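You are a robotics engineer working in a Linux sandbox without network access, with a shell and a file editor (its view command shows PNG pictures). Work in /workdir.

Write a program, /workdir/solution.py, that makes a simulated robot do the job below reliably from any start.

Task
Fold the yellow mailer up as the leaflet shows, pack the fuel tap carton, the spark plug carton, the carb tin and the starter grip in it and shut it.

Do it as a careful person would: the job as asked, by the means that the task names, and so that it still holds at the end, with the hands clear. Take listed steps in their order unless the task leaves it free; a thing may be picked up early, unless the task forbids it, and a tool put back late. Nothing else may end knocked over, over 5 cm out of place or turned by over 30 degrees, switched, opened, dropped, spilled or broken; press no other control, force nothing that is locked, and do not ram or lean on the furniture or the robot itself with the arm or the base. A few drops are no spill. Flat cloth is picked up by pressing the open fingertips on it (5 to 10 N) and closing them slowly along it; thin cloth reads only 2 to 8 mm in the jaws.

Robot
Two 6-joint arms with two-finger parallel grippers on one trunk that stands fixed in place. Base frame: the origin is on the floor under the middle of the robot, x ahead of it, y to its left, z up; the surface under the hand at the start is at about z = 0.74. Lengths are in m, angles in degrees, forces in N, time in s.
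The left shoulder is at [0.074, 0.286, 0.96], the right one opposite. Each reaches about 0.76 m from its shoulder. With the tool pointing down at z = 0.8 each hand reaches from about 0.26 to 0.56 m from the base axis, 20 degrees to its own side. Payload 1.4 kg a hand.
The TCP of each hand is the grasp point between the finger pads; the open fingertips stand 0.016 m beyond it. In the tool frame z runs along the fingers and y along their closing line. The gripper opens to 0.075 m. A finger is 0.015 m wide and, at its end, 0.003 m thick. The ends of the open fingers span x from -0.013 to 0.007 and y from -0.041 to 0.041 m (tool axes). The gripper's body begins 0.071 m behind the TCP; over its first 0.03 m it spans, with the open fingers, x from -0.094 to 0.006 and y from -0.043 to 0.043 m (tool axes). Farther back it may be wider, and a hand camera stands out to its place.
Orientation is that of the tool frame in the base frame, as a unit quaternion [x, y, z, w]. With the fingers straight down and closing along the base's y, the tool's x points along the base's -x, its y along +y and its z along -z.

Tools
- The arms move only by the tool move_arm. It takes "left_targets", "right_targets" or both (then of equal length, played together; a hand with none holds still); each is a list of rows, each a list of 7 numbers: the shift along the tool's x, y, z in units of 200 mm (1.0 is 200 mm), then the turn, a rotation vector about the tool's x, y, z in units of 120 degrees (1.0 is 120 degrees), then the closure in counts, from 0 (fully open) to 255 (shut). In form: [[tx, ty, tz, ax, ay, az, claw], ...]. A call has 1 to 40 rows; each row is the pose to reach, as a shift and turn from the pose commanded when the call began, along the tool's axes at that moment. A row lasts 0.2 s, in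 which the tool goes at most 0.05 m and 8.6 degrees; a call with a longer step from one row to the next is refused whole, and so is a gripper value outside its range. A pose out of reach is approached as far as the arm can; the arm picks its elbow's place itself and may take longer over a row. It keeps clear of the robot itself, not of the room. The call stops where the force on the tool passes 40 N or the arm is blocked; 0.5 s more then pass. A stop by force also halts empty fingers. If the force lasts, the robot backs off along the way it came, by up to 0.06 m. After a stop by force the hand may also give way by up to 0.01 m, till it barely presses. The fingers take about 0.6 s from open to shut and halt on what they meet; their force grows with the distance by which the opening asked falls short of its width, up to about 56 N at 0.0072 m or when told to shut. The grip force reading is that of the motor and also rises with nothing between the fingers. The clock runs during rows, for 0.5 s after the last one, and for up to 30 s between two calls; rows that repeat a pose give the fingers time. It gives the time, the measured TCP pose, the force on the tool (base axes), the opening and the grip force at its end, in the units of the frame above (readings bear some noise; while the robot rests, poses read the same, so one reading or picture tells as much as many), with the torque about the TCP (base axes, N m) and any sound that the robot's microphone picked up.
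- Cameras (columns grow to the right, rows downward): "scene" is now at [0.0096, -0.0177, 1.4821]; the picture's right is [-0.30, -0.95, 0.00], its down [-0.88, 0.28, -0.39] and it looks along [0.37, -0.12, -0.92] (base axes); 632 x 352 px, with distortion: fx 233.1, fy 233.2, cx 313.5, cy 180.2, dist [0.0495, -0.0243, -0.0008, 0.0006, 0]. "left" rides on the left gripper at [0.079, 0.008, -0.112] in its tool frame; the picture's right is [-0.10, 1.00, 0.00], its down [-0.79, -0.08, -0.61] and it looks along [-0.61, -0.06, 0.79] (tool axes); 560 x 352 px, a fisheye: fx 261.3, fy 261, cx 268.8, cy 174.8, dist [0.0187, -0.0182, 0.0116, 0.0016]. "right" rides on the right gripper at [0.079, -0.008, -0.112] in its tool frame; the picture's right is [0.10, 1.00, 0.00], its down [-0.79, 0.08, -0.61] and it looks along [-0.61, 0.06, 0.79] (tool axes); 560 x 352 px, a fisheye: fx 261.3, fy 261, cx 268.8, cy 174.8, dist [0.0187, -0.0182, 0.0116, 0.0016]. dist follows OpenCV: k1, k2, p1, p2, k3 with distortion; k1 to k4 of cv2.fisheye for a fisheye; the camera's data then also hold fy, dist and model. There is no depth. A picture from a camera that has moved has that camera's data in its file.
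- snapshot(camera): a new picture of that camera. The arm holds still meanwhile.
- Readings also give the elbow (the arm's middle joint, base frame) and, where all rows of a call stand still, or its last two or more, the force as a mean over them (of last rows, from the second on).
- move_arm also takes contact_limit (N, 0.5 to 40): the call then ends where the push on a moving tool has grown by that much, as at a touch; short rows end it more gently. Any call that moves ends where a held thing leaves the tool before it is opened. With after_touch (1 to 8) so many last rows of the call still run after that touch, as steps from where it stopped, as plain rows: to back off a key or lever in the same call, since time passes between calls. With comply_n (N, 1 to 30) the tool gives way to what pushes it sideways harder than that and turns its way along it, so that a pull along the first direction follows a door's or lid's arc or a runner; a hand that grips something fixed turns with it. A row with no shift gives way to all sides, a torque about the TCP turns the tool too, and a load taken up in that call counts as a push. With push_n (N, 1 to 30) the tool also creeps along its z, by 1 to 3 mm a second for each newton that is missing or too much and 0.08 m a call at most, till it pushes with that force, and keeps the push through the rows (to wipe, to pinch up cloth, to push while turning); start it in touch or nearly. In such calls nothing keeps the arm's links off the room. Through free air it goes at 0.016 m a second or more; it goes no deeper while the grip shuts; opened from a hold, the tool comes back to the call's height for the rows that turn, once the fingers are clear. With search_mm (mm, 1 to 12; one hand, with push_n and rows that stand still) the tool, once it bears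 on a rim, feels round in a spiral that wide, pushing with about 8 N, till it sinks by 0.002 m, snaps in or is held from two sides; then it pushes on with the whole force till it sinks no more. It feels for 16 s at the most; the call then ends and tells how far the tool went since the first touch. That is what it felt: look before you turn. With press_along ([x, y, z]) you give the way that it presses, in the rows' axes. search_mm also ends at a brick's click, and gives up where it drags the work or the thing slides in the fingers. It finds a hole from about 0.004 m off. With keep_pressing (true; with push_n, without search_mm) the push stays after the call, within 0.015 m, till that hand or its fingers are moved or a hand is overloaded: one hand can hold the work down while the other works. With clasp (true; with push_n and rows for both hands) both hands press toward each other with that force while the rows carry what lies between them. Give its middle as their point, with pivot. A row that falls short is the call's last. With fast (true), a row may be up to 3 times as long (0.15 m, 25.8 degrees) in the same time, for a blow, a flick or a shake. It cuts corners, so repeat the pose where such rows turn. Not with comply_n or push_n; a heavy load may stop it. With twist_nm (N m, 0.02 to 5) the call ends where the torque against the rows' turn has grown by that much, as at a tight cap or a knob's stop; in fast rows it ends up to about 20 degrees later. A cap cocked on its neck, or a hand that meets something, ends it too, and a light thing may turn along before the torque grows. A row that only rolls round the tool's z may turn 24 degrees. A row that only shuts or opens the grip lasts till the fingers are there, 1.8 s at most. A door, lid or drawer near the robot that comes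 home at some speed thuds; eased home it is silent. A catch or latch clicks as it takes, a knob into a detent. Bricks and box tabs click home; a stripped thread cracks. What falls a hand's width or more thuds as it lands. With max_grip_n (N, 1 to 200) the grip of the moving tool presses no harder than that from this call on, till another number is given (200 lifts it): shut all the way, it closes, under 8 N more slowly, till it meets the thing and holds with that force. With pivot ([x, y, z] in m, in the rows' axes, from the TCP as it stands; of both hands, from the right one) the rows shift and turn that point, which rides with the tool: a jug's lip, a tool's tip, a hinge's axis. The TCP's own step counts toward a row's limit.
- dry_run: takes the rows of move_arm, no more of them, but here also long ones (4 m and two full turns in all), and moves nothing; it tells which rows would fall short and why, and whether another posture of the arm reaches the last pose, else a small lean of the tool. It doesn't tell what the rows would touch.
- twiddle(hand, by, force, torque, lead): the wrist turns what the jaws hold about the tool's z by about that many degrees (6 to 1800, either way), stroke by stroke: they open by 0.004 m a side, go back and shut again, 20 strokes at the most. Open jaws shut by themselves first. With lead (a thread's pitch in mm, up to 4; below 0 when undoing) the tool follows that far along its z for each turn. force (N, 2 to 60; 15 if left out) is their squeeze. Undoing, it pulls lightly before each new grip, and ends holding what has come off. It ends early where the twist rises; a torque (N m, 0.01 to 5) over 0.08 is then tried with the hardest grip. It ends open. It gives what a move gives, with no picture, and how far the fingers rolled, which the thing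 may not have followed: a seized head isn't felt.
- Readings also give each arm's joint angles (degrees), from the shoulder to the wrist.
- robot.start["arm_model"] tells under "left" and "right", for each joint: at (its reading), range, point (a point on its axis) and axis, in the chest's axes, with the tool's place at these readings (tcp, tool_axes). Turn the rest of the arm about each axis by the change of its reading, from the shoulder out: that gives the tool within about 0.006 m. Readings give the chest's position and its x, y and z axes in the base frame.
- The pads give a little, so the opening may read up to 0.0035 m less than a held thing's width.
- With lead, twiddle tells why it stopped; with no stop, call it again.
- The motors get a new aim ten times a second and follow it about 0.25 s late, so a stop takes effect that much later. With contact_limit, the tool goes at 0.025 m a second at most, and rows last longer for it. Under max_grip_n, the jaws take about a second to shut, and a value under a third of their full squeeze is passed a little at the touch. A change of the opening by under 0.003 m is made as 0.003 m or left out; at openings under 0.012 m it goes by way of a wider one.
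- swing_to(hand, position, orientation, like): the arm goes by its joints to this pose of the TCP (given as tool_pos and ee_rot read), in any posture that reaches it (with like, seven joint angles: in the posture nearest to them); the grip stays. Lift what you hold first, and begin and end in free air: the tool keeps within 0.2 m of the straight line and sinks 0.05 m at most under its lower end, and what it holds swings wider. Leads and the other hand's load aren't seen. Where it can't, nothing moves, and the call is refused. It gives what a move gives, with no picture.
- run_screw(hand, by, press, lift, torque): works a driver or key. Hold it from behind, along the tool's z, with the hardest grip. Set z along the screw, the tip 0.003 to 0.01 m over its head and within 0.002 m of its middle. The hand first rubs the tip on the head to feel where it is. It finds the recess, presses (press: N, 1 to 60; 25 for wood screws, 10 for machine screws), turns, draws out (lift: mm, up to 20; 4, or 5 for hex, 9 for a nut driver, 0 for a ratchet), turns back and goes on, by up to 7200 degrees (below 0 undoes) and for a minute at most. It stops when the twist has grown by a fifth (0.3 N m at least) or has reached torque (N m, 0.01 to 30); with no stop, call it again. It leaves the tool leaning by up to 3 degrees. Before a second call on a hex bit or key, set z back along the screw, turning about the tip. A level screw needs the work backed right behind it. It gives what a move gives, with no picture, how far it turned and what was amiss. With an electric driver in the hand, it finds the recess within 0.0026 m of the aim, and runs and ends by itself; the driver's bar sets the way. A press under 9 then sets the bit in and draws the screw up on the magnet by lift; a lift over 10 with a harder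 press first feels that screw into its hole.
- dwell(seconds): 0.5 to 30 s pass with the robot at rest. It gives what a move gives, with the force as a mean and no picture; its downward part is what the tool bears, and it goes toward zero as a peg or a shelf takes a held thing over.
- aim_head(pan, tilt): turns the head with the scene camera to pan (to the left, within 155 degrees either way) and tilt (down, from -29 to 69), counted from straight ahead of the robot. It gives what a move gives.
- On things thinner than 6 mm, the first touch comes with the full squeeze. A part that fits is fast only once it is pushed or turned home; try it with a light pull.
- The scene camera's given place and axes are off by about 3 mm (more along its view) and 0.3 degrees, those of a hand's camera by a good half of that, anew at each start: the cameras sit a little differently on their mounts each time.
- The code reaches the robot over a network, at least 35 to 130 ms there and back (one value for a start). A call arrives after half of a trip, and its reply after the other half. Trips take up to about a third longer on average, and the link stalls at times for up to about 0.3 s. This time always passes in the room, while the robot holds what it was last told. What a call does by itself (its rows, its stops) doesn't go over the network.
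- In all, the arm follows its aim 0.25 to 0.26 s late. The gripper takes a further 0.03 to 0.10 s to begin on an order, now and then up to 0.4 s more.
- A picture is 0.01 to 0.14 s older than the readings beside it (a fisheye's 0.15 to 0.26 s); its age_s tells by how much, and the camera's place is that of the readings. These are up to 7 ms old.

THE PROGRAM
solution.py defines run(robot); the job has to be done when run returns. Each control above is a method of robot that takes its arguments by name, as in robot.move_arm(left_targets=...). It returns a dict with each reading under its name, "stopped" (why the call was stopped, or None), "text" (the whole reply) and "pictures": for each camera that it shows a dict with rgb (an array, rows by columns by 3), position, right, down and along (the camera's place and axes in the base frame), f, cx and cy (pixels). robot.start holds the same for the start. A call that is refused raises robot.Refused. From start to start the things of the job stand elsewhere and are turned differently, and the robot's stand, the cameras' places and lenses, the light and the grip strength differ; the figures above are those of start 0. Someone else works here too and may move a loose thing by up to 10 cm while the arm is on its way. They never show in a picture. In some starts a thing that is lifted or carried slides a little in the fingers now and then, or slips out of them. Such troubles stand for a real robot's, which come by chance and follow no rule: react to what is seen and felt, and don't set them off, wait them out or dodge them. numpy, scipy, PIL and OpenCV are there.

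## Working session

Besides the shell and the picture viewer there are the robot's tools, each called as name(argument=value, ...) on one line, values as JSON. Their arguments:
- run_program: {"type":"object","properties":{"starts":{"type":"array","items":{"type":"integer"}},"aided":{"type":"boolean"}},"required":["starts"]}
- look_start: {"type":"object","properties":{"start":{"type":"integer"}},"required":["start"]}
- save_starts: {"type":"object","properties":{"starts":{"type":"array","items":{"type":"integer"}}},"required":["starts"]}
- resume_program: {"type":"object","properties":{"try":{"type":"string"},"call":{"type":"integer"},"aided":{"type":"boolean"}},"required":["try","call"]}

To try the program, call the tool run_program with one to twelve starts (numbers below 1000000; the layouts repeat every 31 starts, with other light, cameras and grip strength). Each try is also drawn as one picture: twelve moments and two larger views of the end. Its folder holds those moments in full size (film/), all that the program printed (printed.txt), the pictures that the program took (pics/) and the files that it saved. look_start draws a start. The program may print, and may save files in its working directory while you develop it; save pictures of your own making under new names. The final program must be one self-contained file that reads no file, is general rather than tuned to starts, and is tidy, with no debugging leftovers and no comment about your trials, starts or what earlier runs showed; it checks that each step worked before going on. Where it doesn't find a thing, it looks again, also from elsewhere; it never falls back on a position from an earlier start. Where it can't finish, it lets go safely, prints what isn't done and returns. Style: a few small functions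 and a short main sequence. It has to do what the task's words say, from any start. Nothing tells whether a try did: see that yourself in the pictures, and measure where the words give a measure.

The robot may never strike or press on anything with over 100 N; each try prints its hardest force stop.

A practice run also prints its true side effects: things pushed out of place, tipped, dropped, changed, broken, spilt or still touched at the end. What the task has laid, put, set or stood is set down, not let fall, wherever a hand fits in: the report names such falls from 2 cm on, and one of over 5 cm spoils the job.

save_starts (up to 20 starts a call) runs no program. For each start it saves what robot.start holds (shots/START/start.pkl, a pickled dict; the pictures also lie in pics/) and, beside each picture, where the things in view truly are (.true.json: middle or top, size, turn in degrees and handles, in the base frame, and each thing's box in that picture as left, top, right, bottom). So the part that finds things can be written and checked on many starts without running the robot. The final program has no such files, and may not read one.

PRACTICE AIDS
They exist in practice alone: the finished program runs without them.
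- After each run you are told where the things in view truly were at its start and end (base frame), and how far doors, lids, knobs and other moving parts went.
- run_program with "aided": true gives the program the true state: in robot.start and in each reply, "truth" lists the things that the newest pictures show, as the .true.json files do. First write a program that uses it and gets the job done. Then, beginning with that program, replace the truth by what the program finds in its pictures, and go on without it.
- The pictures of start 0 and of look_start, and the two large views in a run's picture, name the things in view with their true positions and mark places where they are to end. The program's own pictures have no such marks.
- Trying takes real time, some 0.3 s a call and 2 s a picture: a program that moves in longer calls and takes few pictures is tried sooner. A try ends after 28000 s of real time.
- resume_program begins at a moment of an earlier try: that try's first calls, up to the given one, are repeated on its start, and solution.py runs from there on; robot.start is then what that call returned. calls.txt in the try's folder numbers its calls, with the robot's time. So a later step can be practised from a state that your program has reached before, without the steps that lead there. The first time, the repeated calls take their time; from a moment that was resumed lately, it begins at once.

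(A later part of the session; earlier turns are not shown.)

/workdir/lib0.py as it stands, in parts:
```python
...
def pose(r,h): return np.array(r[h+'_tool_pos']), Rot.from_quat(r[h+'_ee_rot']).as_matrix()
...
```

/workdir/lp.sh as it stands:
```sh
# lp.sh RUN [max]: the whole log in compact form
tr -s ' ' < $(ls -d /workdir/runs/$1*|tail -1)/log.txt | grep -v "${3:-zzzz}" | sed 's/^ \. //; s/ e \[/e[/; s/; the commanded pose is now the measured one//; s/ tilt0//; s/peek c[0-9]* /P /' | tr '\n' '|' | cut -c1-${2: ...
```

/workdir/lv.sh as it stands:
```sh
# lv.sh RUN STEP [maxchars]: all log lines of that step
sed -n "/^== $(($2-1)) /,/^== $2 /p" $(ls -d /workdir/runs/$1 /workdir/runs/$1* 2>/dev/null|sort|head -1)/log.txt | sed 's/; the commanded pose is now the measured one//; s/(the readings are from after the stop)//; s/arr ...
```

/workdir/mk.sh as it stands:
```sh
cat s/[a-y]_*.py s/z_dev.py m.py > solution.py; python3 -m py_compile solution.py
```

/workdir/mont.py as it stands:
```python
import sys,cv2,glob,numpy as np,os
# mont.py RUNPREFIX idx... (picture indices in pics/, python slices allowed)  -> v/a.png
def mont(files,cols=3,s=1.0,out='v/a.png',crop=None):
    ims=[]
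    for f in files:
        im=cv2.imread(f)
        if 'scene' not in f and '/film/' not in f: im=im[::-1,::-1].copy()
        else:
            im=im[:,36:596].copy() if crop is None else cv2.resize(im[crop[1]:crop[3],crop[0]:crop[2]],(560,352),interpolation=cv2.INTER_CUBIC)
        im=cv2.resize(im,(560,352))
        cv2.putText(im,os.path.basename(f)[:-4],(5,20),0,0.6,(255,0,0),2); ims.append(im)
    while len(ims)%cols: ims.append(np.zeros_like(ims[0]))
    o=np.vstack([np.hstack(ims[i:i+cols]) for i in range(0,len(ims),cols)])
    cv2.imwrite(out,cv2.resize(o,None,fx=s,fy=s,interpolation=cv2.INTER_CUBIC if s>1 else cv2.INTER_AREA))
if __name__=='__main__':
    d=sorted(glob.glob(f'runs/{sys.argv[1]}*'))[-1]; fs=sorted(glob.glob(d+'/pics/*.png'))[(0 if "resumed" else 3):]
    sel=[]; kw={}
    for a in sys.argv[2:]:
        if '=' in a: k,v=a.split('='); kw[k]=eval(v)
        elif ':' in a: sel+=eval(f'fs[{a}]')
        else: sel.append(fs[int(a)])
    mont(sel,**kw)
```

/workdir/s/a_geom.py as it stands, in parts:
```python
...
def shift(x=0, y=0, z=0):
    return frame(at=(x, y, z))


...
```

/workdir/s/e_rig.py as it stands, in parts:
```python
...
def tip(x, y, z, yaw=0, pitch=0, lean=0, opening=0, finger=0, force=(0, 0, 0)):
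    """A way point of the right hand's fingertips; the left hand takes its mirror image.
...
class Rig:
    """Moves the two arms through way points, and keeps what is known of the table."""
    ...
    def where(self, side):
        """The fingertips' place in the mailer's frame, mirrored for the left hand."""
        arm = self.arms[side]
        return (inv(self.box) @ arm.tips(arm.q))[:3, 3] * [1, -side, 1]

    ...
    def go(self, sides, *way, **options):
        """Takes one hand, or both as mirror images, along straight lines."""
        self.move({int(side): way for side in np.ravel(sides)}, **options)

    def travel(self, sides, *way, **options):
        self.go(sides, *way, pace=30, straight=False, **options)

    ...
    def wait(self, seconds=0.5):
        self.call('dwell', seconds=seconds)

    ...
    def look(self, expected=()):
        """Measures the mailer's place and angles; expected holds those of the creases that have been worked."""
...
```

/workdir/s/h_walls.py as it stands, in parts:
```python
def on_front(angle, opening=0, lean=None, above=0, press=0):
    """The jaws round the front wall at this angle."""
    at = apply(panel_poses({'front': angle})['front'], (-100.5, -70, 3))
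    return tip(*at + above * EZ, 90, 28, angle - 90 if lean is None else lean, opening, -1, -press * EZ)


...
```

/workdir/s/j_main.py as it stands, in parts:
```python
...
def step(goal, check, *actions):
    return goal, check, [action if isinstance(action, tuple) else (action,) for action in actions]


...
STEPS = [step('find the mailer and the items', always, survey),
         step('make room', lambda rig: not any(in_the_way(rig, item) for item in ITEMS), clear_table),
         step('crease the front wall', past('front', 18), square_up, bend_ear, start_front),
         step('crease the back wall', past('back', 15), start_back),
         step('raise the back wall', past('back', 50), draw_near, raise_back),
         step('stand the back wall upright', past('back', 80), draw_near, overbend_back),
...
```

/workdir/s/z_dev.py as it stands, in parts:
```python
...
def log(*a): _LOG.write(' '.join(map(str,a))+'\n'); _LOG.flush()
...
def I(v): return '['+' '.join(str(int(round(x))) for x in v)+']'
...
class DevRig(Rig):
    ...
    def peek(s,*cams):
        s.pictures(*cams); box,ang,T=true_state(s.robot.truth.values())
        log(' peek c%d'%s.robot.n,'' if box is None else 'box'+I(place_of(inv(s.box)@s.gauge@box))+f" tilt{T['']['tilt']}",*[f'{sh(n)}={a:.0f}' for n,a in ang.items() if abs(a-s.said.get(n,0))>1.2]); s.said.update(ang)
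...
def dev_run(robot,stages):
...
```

```bash
cd /workdir; cat > m.py <<'E'
FROM='080_start2'
def exp(rig):
    def touch(x, y=-135):
        return tip(x, y, 122, yaw=45, lean=42, pitch=42)
    rig.travel(RIGHT, touch(110, -230), touch(128, -185))
    for x,t in ((74,3),(66,3),(58,3),(58,15),(48,5),(38,5)):
        rig.go(RIGHT, touch(128), touch(95), touch(x), pace=5)
        rig.wait(t); log('x',x); rig.peek('scene','left','right')
        rig.go(RIGHT, touch(95), touch(100, -190), touch(128,-185), pace=6)
        rig.look({'back':86}); rig.peek('scene','left','right')
def run(robot): dev_run(robot,STEPS[:11]+[step('x',always,exp)])
E
sh mk.sh
```

```text
(no output)
```

resume_program(try="080_start2", call=310, aided=true)

```text
start 2: the program ran to its end; ended at 797 s after 86 calls; force stops 0; side effects: kit mailer front is still touched; picture: runs/081_start2/film.png
truly, at the start (base frame, m): yellow mailer middle [0.373, -0.084, 0.741], turned -84.0 degrees; fuel tap carton middle [0.281, -0.361, 0.751], turned 70.0 degrees; yellow mailer inside top [0.377, -0.084, 0.743], turned -84.0 degrees; spark plug carton middle [0.504, 0.267, 0.751], turned 80.0 degrees; carb tin middle [0.51, -0.311, 0.749], turned -6.0 degrees; starter grip middle [0.5, 0.134, 0.749], turned -55.0 degrees; yellow mailer left wall top middle [0.354, 0.09, 0.741], turned to 0.0 degrees (shut 90.0, open 0.0); yellow mailer left inner wall middle [0.351, 0.124, 0.741], turned to 0.0 degrees (shut 90.0, open 0.0); yellow mailer right front ear middle [0.292, -0.229, 0.741], turned to -0.0 degrees (shut 90.0, open 0.0); yellow mailer left outer wall middle [0.358, 0.055, 0.741], turned to 0.0 degrees (shut 90.0, open 0.0); yellow mailer right outer wall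 middle [0.389, -0.223, 0.741], turned to 0.0 degrees (shut 90.0, open 0.0); yellow mailer right wall top middle [0.392, -0.258, 0.741], turned to 0.0 degrees (shut 90.0, open 0.0); yellow mailer left front ear middle [0.262, 0.039, 0.741], turned to -0.0 degrees (shut 90.0, open 0.0); yellow mailer right inner wall middle [0.396, -0.292, 0.741], turned to 0.0 degrees (shut 90.0, open 0.0); yellow mailer front wall middle [0.276, -0.095, 0.741], turned to 0.0 degrees (shut 90.0, open 0.0); yellow mailer left back ear middle [0.455, 0.06, 0.741], turned to 0.0 degrees (shut 90.0, open 0.0)
truly, at the end (base frame, m): yellow mailer middle [0.429, -0.002, 0.741], turned -92.0 degrees; fuel tap carton middle [0.329, -0.454, 0.751], turned 1.0 degrees; yellow mailer inside top [0.433, -0.002, 0.743], turned -92.0 degrees; spark plug carton middle [0.324, 0.453, 0.751], turned 0.0 degrees; carb tin middle [0.443, -0.454, 0.749], turned -7.0 degrees; starter grip middle [0.443, 0.453, 0.749], turned 2.0 degrees; yellow mailer left front ear middle [0.397, 0.099, 0.771], turned to 101.5 degrees (shut 90.0, open 0.0); yellow mailer front wall middle [0.364, 0.001, 0.773], turned to 91.6 degrees (shut 90.0, open 0.0); yellow mailer right lid wing middle [0.492, -0.125, 0.871], turned to 1.5 degrees (shut 90.0, open 0.0); yellow mailer left outer wall middle [0.435, 0.138, 0.742], turned to 0.1 degrees (shut 90.0, open 0.0); yellow mailer left back ear middle [0.471, 0.1, 0.772], turned to 93.0 degrees (shut 90.0, open 0.0); yellow mailer left wall top middle [0.436, 0.173, 0.742], turned to -0.2 degrees (shut 90.0, open 0.0); yellow mailer right inner wall middle [0.422, -0.182, 0.812], turned to 1.2 degrees (shut 90.0, open 0.0); yellow mailer left inner wall middle [0.437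, 0.207, 0.742], turned to 0.1 degrees (shut 90.0, open 0.0); yellow mailer back wall middle [0.497, -0.004, 0.773], turned to 88.6 degrees (shut 90.0, open 0.0); yellow mailer left lid wing middle [0.499, 0.116, 0.871], turned to 7.3 degrees (shut 90.0, open 0.0)
truly, parts that move: yellow mailer left wall top turns from 90 (shut) to 0 (open) degrees: 0 at the start, -0.2 to 4.8 on the way, -0.2 at the end; yellow mailer left inner wall turns from 90 (shut) to 0 (open) degrees: 0 at the start, 0 to 1.2 on the way, 0.1 at the end; yellow mailer right front ear turns from 90 (shut) to 0 (open) degrees: -0 at the start, -0 to 170.7 on the way, 102 at the end; yellow mailer left outer wall turns from 90 (shut) to 0 (open) degrees: 0 at the start, -6.1 to 1.5 on the way, 0.1 at the end; yellow mailer right outer wall turns from 90 (shut) to 0 (open) degrees: 0 at the start, -0.1 to 90.7 on the way, 43.4 at the end; yellow mailer right wall top turns from 90 (shut) to 0 (open) degrees: 0 at the start, -0.7 to 12.6 on the way, 1.2 at the end; yellow mailer left front ear turns from 90 (shut) to 0 (open) degrees: -0 at the start, -0 to 170.2 on the way, 101.5 at the end; yellow mailer right inner wall turns from 90 (shut) to 0 (open) degrees: 0 at the start, 0 to 10.4 on the way, 1.2 at the end
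```

```bash
cd /workdir; sh lp.sh 081 | sed 's/[LR][FB]e=[0-9/]*//g; s/R[oti]=[-0-9/]*//g' | tr -s ' '; sh lv.sh 080_start11 4 1500
```

```text
resume dt 0.0|312 R [74 -135 122]e[2 -1 -2] w 0|x 74| P box[-2 0 0] back=89|318 R [128 -185 122]e[0 -1 0] w 0| look0 c321 [444 1 0] err[3 0 0] mis0.07 front=111/91 back=88/88 | P box[-3 0 0]|326 R [66 -135 122]e[3 0 -2] w 0|x 66| P box[-4 0 0] back=92|332 R [128 -185 122]e[0 -2 1] w 0| look1 c335 [444 2 0] err[4 1 0] mis0.06 front=110/91 back=89/88 | P box[-4 -1 0]|340 R [58 -135 122]e[4 0 -2] w 0|x 58| P box[-4 -1 0] Rw=6 back=92 lid=3|346 R [128 -185 122]e[0 -2 1] w 0| look2 c349 [443 3 0] err[4 2 0] mis0.06 front=110/91 back=90/89 Rw=3/2| P box[-4 -2 0]|354 R [58 -135 122]e[4 -1 -3] w 0|x 58| P box[-4 -3 0] Rw=6 back=92 lid=3|360 R [128 -185 122]e[0 -2 1] w 0| look3 c363 [443 3 0] err[3 3 0] mis0.08 front=110/91 back=90/89 Rw=1/2| P box[-3 -3 0]|368 R [48 -135 122]e[6 -2 -2] w 0|x 48| P box[-5 -4 -1] Rw=9 back=92 lid=4|374 R [128 -185 122]e[1 -2 1] w 0| look4 c377 [440 1 -2] err[2 2 -1] mis0.05 front=111/92 back=89/89 Rw=3/2| P box[-2 -2 1]|382 R [38 -135 122]e[13 -3 -1] w 0|x 38| P box[-5 -4 0] tilt1 Rw=10 back=92 lid=6|388 R [128 -185 122]e[1 -1 0] w 0| look5 c391 [437 -2 -4] err[2 0 -2] mis0.05 front=111/92 back=88/89 lid=5/1 Rw=2/2| P box[-2 0 2]|== 11 x c396 t797|

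177 L [336 -196 3]e[1 -3 -1] w 0|177 R [356 -193 3]e[0 -2 -2] w 0|178 L [308 -196 3]e[-1 -3 -1] w 0|178 R [328 -193 3]e[-6 -3 -1] w 0|179 L [308 -196 60]e[-1 -1 -2] w 0|179 R [328 -193 60]e[-1 -2 -3] w 0| look6 c185 [323 1 2] err[0 0 1] mis0.01| TEXT 187 as far as the arm can: row 28 (row 28: the arm would meet the robot's body; short by 0.003 m and 1.0 degrees)|swing 188 0.7 |swing 189 0.9 |STOP 189 the arm stopped: out of reach ('[-16 28 8]', 0.0)| SAY the arm stopped: out of reach|190 L [28 -297 228]e[-2 -1 -2] w 0|191 R [-42 5 80]e[1 -2 -3] w 0| look7 c196 [323 2 2] err[0 0 1] mis0.01 front=30/29 back=23/23 lid=-2 LBe=36/33| TEXT 198 as far as the arm can: row 29 (row 29: the arm would meet the robot's body; short by 0.006 m and 1.0 degrees)|swing 199 0.8 |swing 200 0.8 |STOP 200 the arm stopped: out of reach ('[-18 27 7]', 0.0)| SAY the arm stopped: out of reach|201 L [29 -297 230]e[-1 0 -2] w 0|202 R [-42 5 79]e[0 -3 -2] w 0| look8 c207 [323 2 2] err[-1 -1 0] mis0.01 front=30/29 back=22/23 lid=-1 LBe=35/33| TEXT 209 as far as the arm can: row 29 (row 29: the arm would meet the robot's body; short by 0.003 m and 1.0 degrees)|swing 210 0.7 |swing 211 0.9 |STOP 211 the arm stopped: out of reach ('[-18 30 7]', 0.0)| SAY the arm stopped: out of reach|212 L [27 -296 230]e[0 -1 -3] w 0|213 R [-43 6 79]e[0 -2 -2] w 0| look9 c218 [324 3 2] err[-1 0 0] mis0.01 front=29/29 back=22/23 lid=-1 LBe=35/33|TROUBLE raise the back wall|
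```

```bash
cd /workdir; cat > m.py <<'E'
FROM='080_start2'
def follow(self, side, *way, gain=1):
        lead = np.zeros(3)
        for point in way:
            self.go(side, point._replace(pose=shift(*lead) @ point.pose), pace=5)
            log('e',I(self.where(side)-point.pose[:3,3]),'L',I(self.where(LEFT)))
            lead = np.clip(lead + gain * (point.pose[:3, 3] - self.where(side)), -25, 25)
            self.peek('scene','left','right')
        raise KeyError
Rig.follow=follow
def run(robot): dev_run(robot,STEPS[:12])
E
sh mk.sh
```

```text
(no output)
```

resume_program(try="080_start2", call=310, aided=true)

```text
start 2: the program ran to its end; ended at 716 s after 61 calls; force stops 0; side effects: kit mailer front is still touched; kit mailer right side is still touched; kit mailer right inner is still touched; picture: runs/082_start2/film.png
truly, at the start (base frame, m): yellow mailer middle [0.373, -0.084, 0.741], turned -84.0 degrees; fuel tap carton middle [0.281, -0.361, 0.751], turned 70.0 degrees; yellow mailer inside top [0.377, -0.084, 0.743], turned -84.0 degrees; spark plug carton middle [0.504, 0.267, 0.751], turned 80.0 degrees; carb tin middle [0.51, -0.311, 0.749], turned -6.0 degrees; starter grip middle [0.5, 0.134, 0.749], turned -55.0 degrees; yellow mailer left wall top middle [0.354, 0.09, 0.741], turned to 0.0 degrees (shut 90.0, open 0.0); yellow mailer left inner wall middle [0.351, 0.124, 0.741], turned to 0.0 degrees (shut 90.0, open 0.0); yellow mailer right front ear middle [0.292, -0.229, 0.741], turned to -0.0 degrees (shut 90.0, open 0.0); yellow mailer left outer wall middle [0.358, 0.055, 0.741], turned to 0.0 degrees (shut 90.0, open 0.0); yellow mailer right outer wall middle [0.389, -0.223, 0.741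], turned to 0.0 degrees (shut 90.0, open 0.0); yellow mailer right wall top middle [0.392, -0.258, 0.741], turned to 0.0 degrees (shut 90.0, open 0.0); yellow mailer left front ear middle [0.262, 0.039, 0.741], turned to -0.0 degrees (shut 90.0, open 0.0); yellow mailer right inner wall middle [0.396, -0.292, 0.741], turned to 0.0 degrees (shut 90.0, open 0.0); yellow mailer front wall middle [0.276, -0.095, 0.741], turned to 0.0 degrees (shut 90.0, open 0.0); yellow mailer left back ear middle [0.455, 0.06, 0.741], turned to 0.0 degrees (shut 90.0, open 0.0)
truly, at the end (base frame, m): yellow mailer middle [0.434, 0.002, 0.741], turned -90.0 degrees; fuel tap carton middle [0.329, -0.454, 0.751], turned 1.0 degrees; yellow mailer inside top [0.438, 0.002, 0.743], turned -90.0 degrees; carb tin middle [0.443, -0.454, 0.749], turned -7.0 degrees; yellow mailer right inner wall middle [0.435, -0.093, 0.776], turned to 91.3 degrees (shut 90.0, open 0.0); yellow mailer right outer wall middle [0.435, -0.107, 0.773], turned to 88.9 degrees (shut 90.0, open 0.0); yellow mailer right front ear middle [0.399, -0.103, 0.771], turned to 89.6 degrees (shut 90.0, open 0.0); yellow mailer right wall top middle [0.435, -0.104, 0.805], turned to 74.8 degrees (shut 90.0, open 0.0); yellow mailer left front ear middle [0.397, 0.101, 0.771], turned to 101.6 degrees (shut 90.0, open 0.0); yellow mailer front wall middle [0.369, 0.001, 0.773], turned to 91.3 degrees (shut 90.0, open 0.0); yellow mailer left outer wall middle [0.433, 0.142, 0.742], turned to 0.1 degrees (shut 90.0, open 0.0); yellow mailer left back ear middle [0.471, 0.106, 0.773], turned to 93.1 degrees (shut 90.0, open 0.0); yellow mailer left wall top middle [0.433, 0.177, 0.742], turned to -0.2 degrees (shut 90.0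, open 0.0); yellow mailer back wall middle [0.502, 0.002, 0.773], turned to 88.0 degrees (shut 90.0, open 0.0); yellow mailer right lid wing middle [0.506, -0.118, 0.871], turned to 1.3 degrees (shut 90.0, open 0.0); yellow mailer left inner wall middle [0.433, 0.211, 0.742], turned to 0.1 degrees (shut 90.0, open 0.0)
truly, parts that move: yellow mailer left wall top turns from 90 (shut) to 0 (open) degrees: 0 at the start, -0.2 to 0 on the way, -0.2 at the end; yellow mailer left inner wall turns from 90 (shut) to 0 (open) degrees: 0 at the start, 0 to 0.1 on the way, 0.1 at the end; yellow mailer right front ear turns from 90 (shut) to 0 (open) degrees: -0 at the start, -0 to 102 on the way, 89.6 at the end; yellow mailer left outer wall turns from 90 (shut) to 0 (open) degrees: 0 at the start, 0 to 0.2 on the way, 0.1 at the end; yellow mailer right outer wall turns from 90 (shut) to 0 (open) degrees: 0 at the start, 0 to 90.5 on the way, 88.9 at the end; yellow mailer right wall top turns from 90 (shut) to 0 (open) degrees: 0 at the start, 0 to 74.8 on the way, 74.8 at the end; yellow mailer left front ear turns from 90 (shut) to 0 (open) degrees: -0 at the start, -0 to 101.6 on the way, 101.6 at the end; yellow mailer right inner wall turns from 90 (shut) to 0 (open) degrees: 0 at the start, 0 to 91.3 on the way, 91.3 at the end
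```

```bash
cd /workdir; sh lp.sh 082 2000 '^ \. '; python3 mont.py 082 6 7 8 12 13 14 18 19 20 s=0.8
```

```text
resume dt 0.0|e [-3 2 0] L [-69 -71 35]| P box[-2 0 0] Rt=13 Ri=11 Ro=90 RBe=93 back=88|e [-3 2 -2] L [-69 -71 35]| P box[-2 0 0] Rt=31 Ri=14|e [-3 2 -2] L [-69 -71 35]| P box[-2 0 0] Rt=47|e [-3 -3 -4] L [-69 -71 35]| P box[-2 0 0] Rt=64|e [0 0 2] L [-69 -71 35]| P box[-2 0 0] Rt=70 Ri=17|e [1 -1 4] L [-69 -71 35]| P box[-2 0 0] Ri=29|e [1 0 1] L [-69 -71 35]| P box[-2 0 0] Ri=41|e [2 0 -2] L [-69 -71 35]| P box[-2 0 0] Ri=54|e [2 0 -1] L [-69 -71 35]| P box[-2 0 0] Ri=65 RFe=99|e [0 0 -3] L [-69 -71 35]| P box[-3 0 0] Ri=79 Ro=88 RFe=92 Rt=74 RBe=91|e [-2 1 -4] L [-69 -71 35]| P box[-3 0 0] Ri=91 RFe=90 Rt=75|TROUBLE CRASH| on_chain(90, 60, 15, 4, 64, 30, 39), on_chain(90, 75, 15, 3.5, None, 20, 42), on_chain(90, 88, 15, 3.5, None, 17, 44),| ^^^^^^^^^^^^^^^^^^^^^^^^^^^^^^^^^^^^^^^^^^^^^^^^^^^^^^^^^^^^^^^^^^^^^^^^^^^^^^^^^^^^^^^^^^^^^^^^^^^^^^^^^^^^^^^^^^^^^^| *[on_chain(90, 88, inner, push, None, lean, 44, 1)| ^^^^^^^^^^^^^^^^^^^^^^^^^^^^^^^^^^^^^^^^^^^^^^^^^^| for inner, push, lean in ((22, 4, 16), (34, 5, 12), (47, 6, 8), (62, 7, 4), (77, 8, 0))], gain=0.7)| ^^^^^^^^^^^^^^^^^^^^^^^^^^^^^^^^^^^^^^^^^^^^^^^^^^^^^^^^^^^^^^^^^^^^^^^^^^^^^^^^^^^^^^^^^^^^^^^^^^^| File "solution.py", line 1701, in follow| raise KeyError|KeyError||
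```

View /workdir/v/a.png

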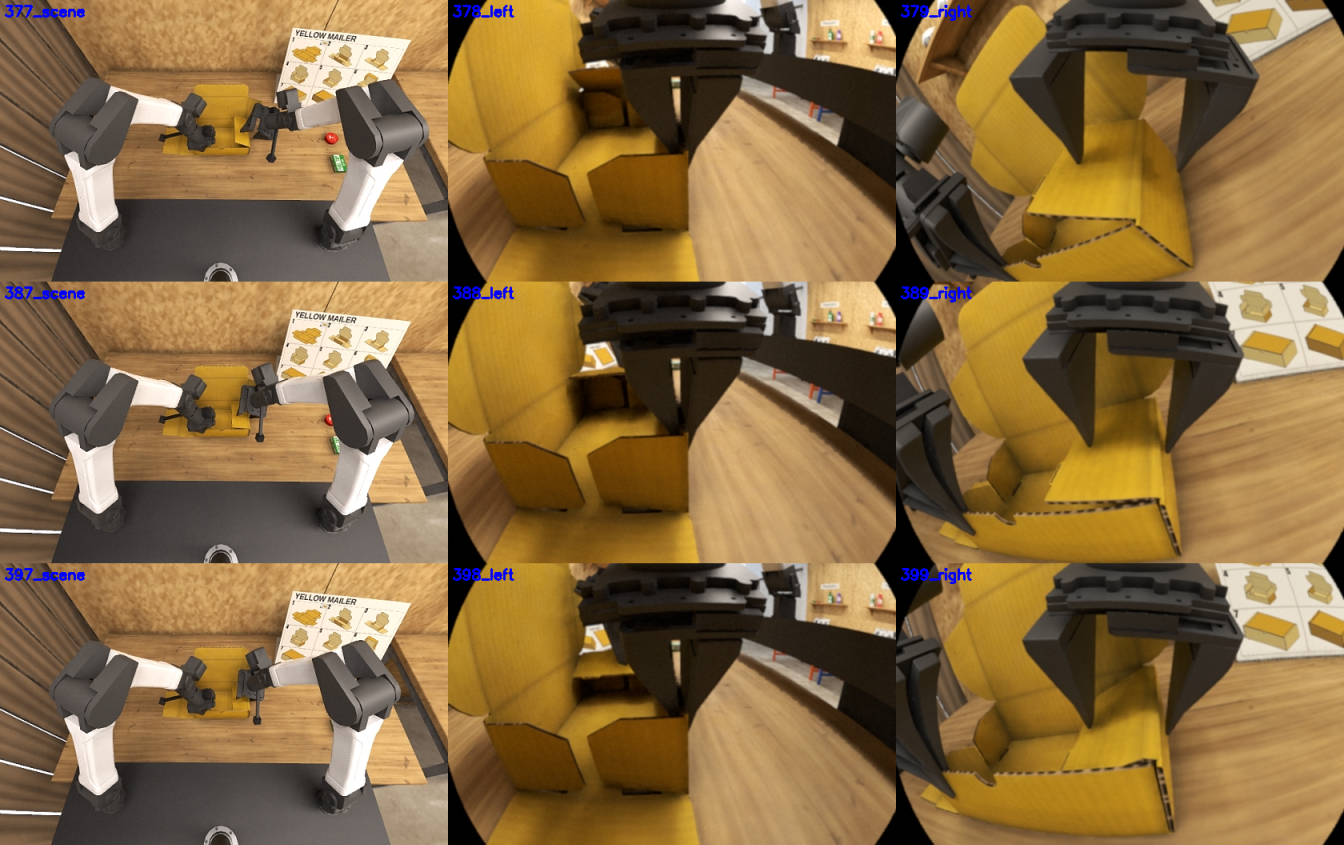

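```bash
cd /workdir; cat > m.py <<'E'
FROM='080_start2'
def follow(self, side, *way, gain=1):
        lead = np.zeros(3)
        for i,point in enumerate(way):
            self.go(side, point._replace(pose=shift(*lead) @ point.pose), pace=5)
            log('e',I(self.where(side)-point.pose[:3,3]))
            lead = np.clip(lead + gain * (point.pose[:3, 3] - self.where(side)), -25, 25)
            self.peek('scene','left','right')
            for a in {4:(91,89,87,85,83),5:(85,87,89,91)}.get(i,()):
                self.go(LEFT,on_front(a,press=10),pace=4); log('cmd',a); self.said['front']=0; self.peek('scene','left','right')
Rig.follow=follow
def run(robot): dev_run(robot,STEPS[:12])
E
sh mk.sh; for d in runs/080_start*; do grep -B1 '^== 10' $d/log.txt | grep -o 'front=[0-9/]*' ; done | tr '\n' ' '
```

```text
front=113/91 front=108/92 front=111/91 front=110/91 front=106/90 front=111/91 front=111/91 front=111/91 front=101/90 front=112/91 front=102/91 
```

resume_program(try="080_start2", call=310, aided=true)

```text
start 2: the program ran to its end; ended at 763 s after 123 calls; force stops 0; side effects: none; picture: runs/083_start2/film.png
truly, at the start (base frame, m): yellow mailer middle [0.373, -0.084, 0.741], turned -84.0 degrees; fuel tap carton middle [0.281, -0.361, 0.751], turned 70.0 degrees; yellow mailer inside top [0.377, -0.084, 0.743], turned -84.0 degrees; spark plug carton middle [0.504, 0.267, 0.751], turned 80.0 degrees; carb tin middle [0.51, -0.311, 0.749], turned -6.0 degrees; starter grip middle [0.5, 0.134, 0.749], turned -55.0 degrees; yellow mailer left wall top middle [0.354, 0.09, 0.741], turned to 0.0 degrees (shut 90.0, open 0.0); yellow mailer left inner wall middle [0.351, 0.124, 0.741], turned to 0.0 degrees (shut 90.0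, open 0.0); yellow mailer right front ear middle [0.292, -0.229, 0.741], turned to -0.0 degrees (shut 90.0, open 0.0); yellow mailer left outer wall middle [0.358, 0.055, 0.741], turned to 0.0 degrees (shut 90.0, open 0.0); yellow mailer right outer wall middle [0.389, -0.223, 0.741], turned to 0.0 degrees (shut 90.0, open 0.0); yellow mailer right wall top middle [0.392, -0.258, 0.741], turned to 0.0 degrees (shut 90.0, open 0.0); yellow mailer left front ear middle [0.262, 0.039, 0.741], turned to -0.0 degrees (shut 90.0, open 0.0); yellow mailer right inner wall middle [0.396, -0.292, 0.741], turned to 0.0 degrees (shut 90.0, open 0.0); yellow mailer front wall middle [0.276, -0.095, 0.741], turned to 0.0 degrees (shut 90.0, open 0.0); yellow mailer left back ear middle [0.455, 0.06, 0.741], turned to 0.0 degrees (shut 90.0, open 0.0)
truly, at the end (base frame, m): yellow mailer middle [0.436, 0.004, 0.741], turned -88.0 degrees; fuel tap carton middle [0.329, -0.454, 0.751], turned 1.0 degrees; yellow mailer inside top [0.44, 0.005, 0.743], turned -88.0 degrees; spark plug carton middle [0.324, 0.453, 0.751], turned 0.0 degrees; carb tin middle [0.443, -0.454, 0.749], turned -7.0 degrees; starter grip middle [0.443, 0.453, 0.749], turned 2.0 degrees; yellow mailer left inner wall middle [0.43, 0.213, 0.742], turned to 0.1 degrees (shut 90.0, open 0.0); yellow mailer left wall top middle [0.431, 0.179, 0.742], turned to -0.2 degrees (shut 90.0, open 0.0); yellow mailer left lid wing middle [0.5, 0.127, 0.871], turned to 7.3 degrees (shut 90.0, open 0.0); yellow mailer right wall top middle [0.439, -0.101, 0.805], turned to 81.3 degrees (shut 90.0, open 0.0); yellow mailer left front ear middle [0.396, 0.104, 0.771], turned to 98.1 degrees (shut 90.0, open 0.0); yellow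 mailer left outer wall middle [0.432, 0.144, 0.742], turned to 0.2 degrees (shut 90.0, open 0.0); yellow mailer right lid wing middle [0.51, -0.114, 0.871], turned to 1.2 degrees (shut 90.0, open 0.0); yellow mailer right outer wall middle [0.439, -0.104, 0.773], turned to 89.6 degrees (shut 90.0, open 0.0); yellow mailer right inner wall middle [0.439, -0.097, 0.774], turned to 97.9 degrees (shut 90.0, open 0.0); yellow mailer left back ear middle [0.471, 0.109, 0.773], turned to 93.0 degrees (shut 90.0, open 0.0)
truly, parts that move: yellow mailer left wall top turns from 90 (shut) to 0 (open) degrees: 0 at the start, -0.2 to 0 on the way, -0.2 at the end; yellow mailer left inner wall turns from 90 (shut) to 0 (open) degrees: 0 at the start, 0 to 0.1 on the way, 0.1 at the end; yellow mailer right front ear turns from 90 (shut) to 0 (open) degrees: -0 at the start, -0 to 102 on the way, 89.6 at the end; yellow mailer left outer wall turns from 90 (shut) to 0 (open) degrees: 0 at the start, 0 to 0.3 on the way, 0.2 at the end; yellow mailer right outer wall turns from 90 (shut) to 0 (open) degrees: 0 at the start, 0 to 90.6 on the way, 89.6 at the end; yellow mailer right wall top turns from 90 (shut) to 0 (open) degrees: 0 at the start, 0 to 99 on the way, 81.3 at the end; yellow mailer left front ear turns from 90 (shut) to 0 (open) degrees: -0 at the start, -0 to 101.6 on the way, 98.1 at the end; yellow mailer right inner wall turns from 90 (shut) to 0 (open) degrees: 0 at the start, 0 to 110.2 on the way, 97.9 at the end
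```

```bash
cd /workdir; sh lp.sh 083 2000 '^ \. '
```

```text
resume dt 0.0|e [-3 3 1]| P box[-2 0 0] Rt=13 Ri=11 Ro=90 RBe=93 back=88|e [-3 2 0]| P box[-2 0 0] Rt=30 Ri=14|e [-2 2 -2]| P box[-2 0 0] Rt=47|e [-3 -3 -5]| P box[-2 0 0] Rt=64|e [0 -1 2]| P box[-2 0 0] Rt=71 Ri=16|cmd 91| P box[-2 0 0] front=91|cmd 89| P box[-2 0 1] Ri=14 front=90 back=87|cmd 87| P box[-2 0 1] front=88|cmd 85| P box[-2 0 1] front=86|cmd 83| P box[-2 0 1] front=84|e [0 0 4]| P box[-2 0 1] Rt=80 Ri=17 RBe=96|cmd 85| P box[-2 0 1] Rt=82 Ri=15 front=85|cmd 87| P box[-2 0 1] front=87|cmd 89| P box[-2 0 1] front=89|cmd 91| P box[-2 0 1] front=91|e [1 1 0]| P box[-2 0 1] Rt=94|e [1 1 2]| P box[-2 0 1] Rt=98 Ri=20 RBe=93|e [1 1 -2]| P box[-2 0 1] Ri=36 RFe=97|e [1 1 -2]| P box[-2 1 1] Ri=51 RFe=94|e [0 3 -1]| P box[-2 1 1] Ri=61 RFe=93| TEXT 419 heard: click, click| look0 c428 [442 5 1] err[0 2 0] mis0.03 front=89/91 back=88/88 LFe=89/98 LBe=99/93 RFe=84/90 Ro=89/90 Rt=73/81 Ri=96/98| look1 c432 [442 6 1] err[0 2 0] mis0.03 LFe=90/98 LBe=99/93 RBe=90|== 11 roll the right wall in c433 t763|
```

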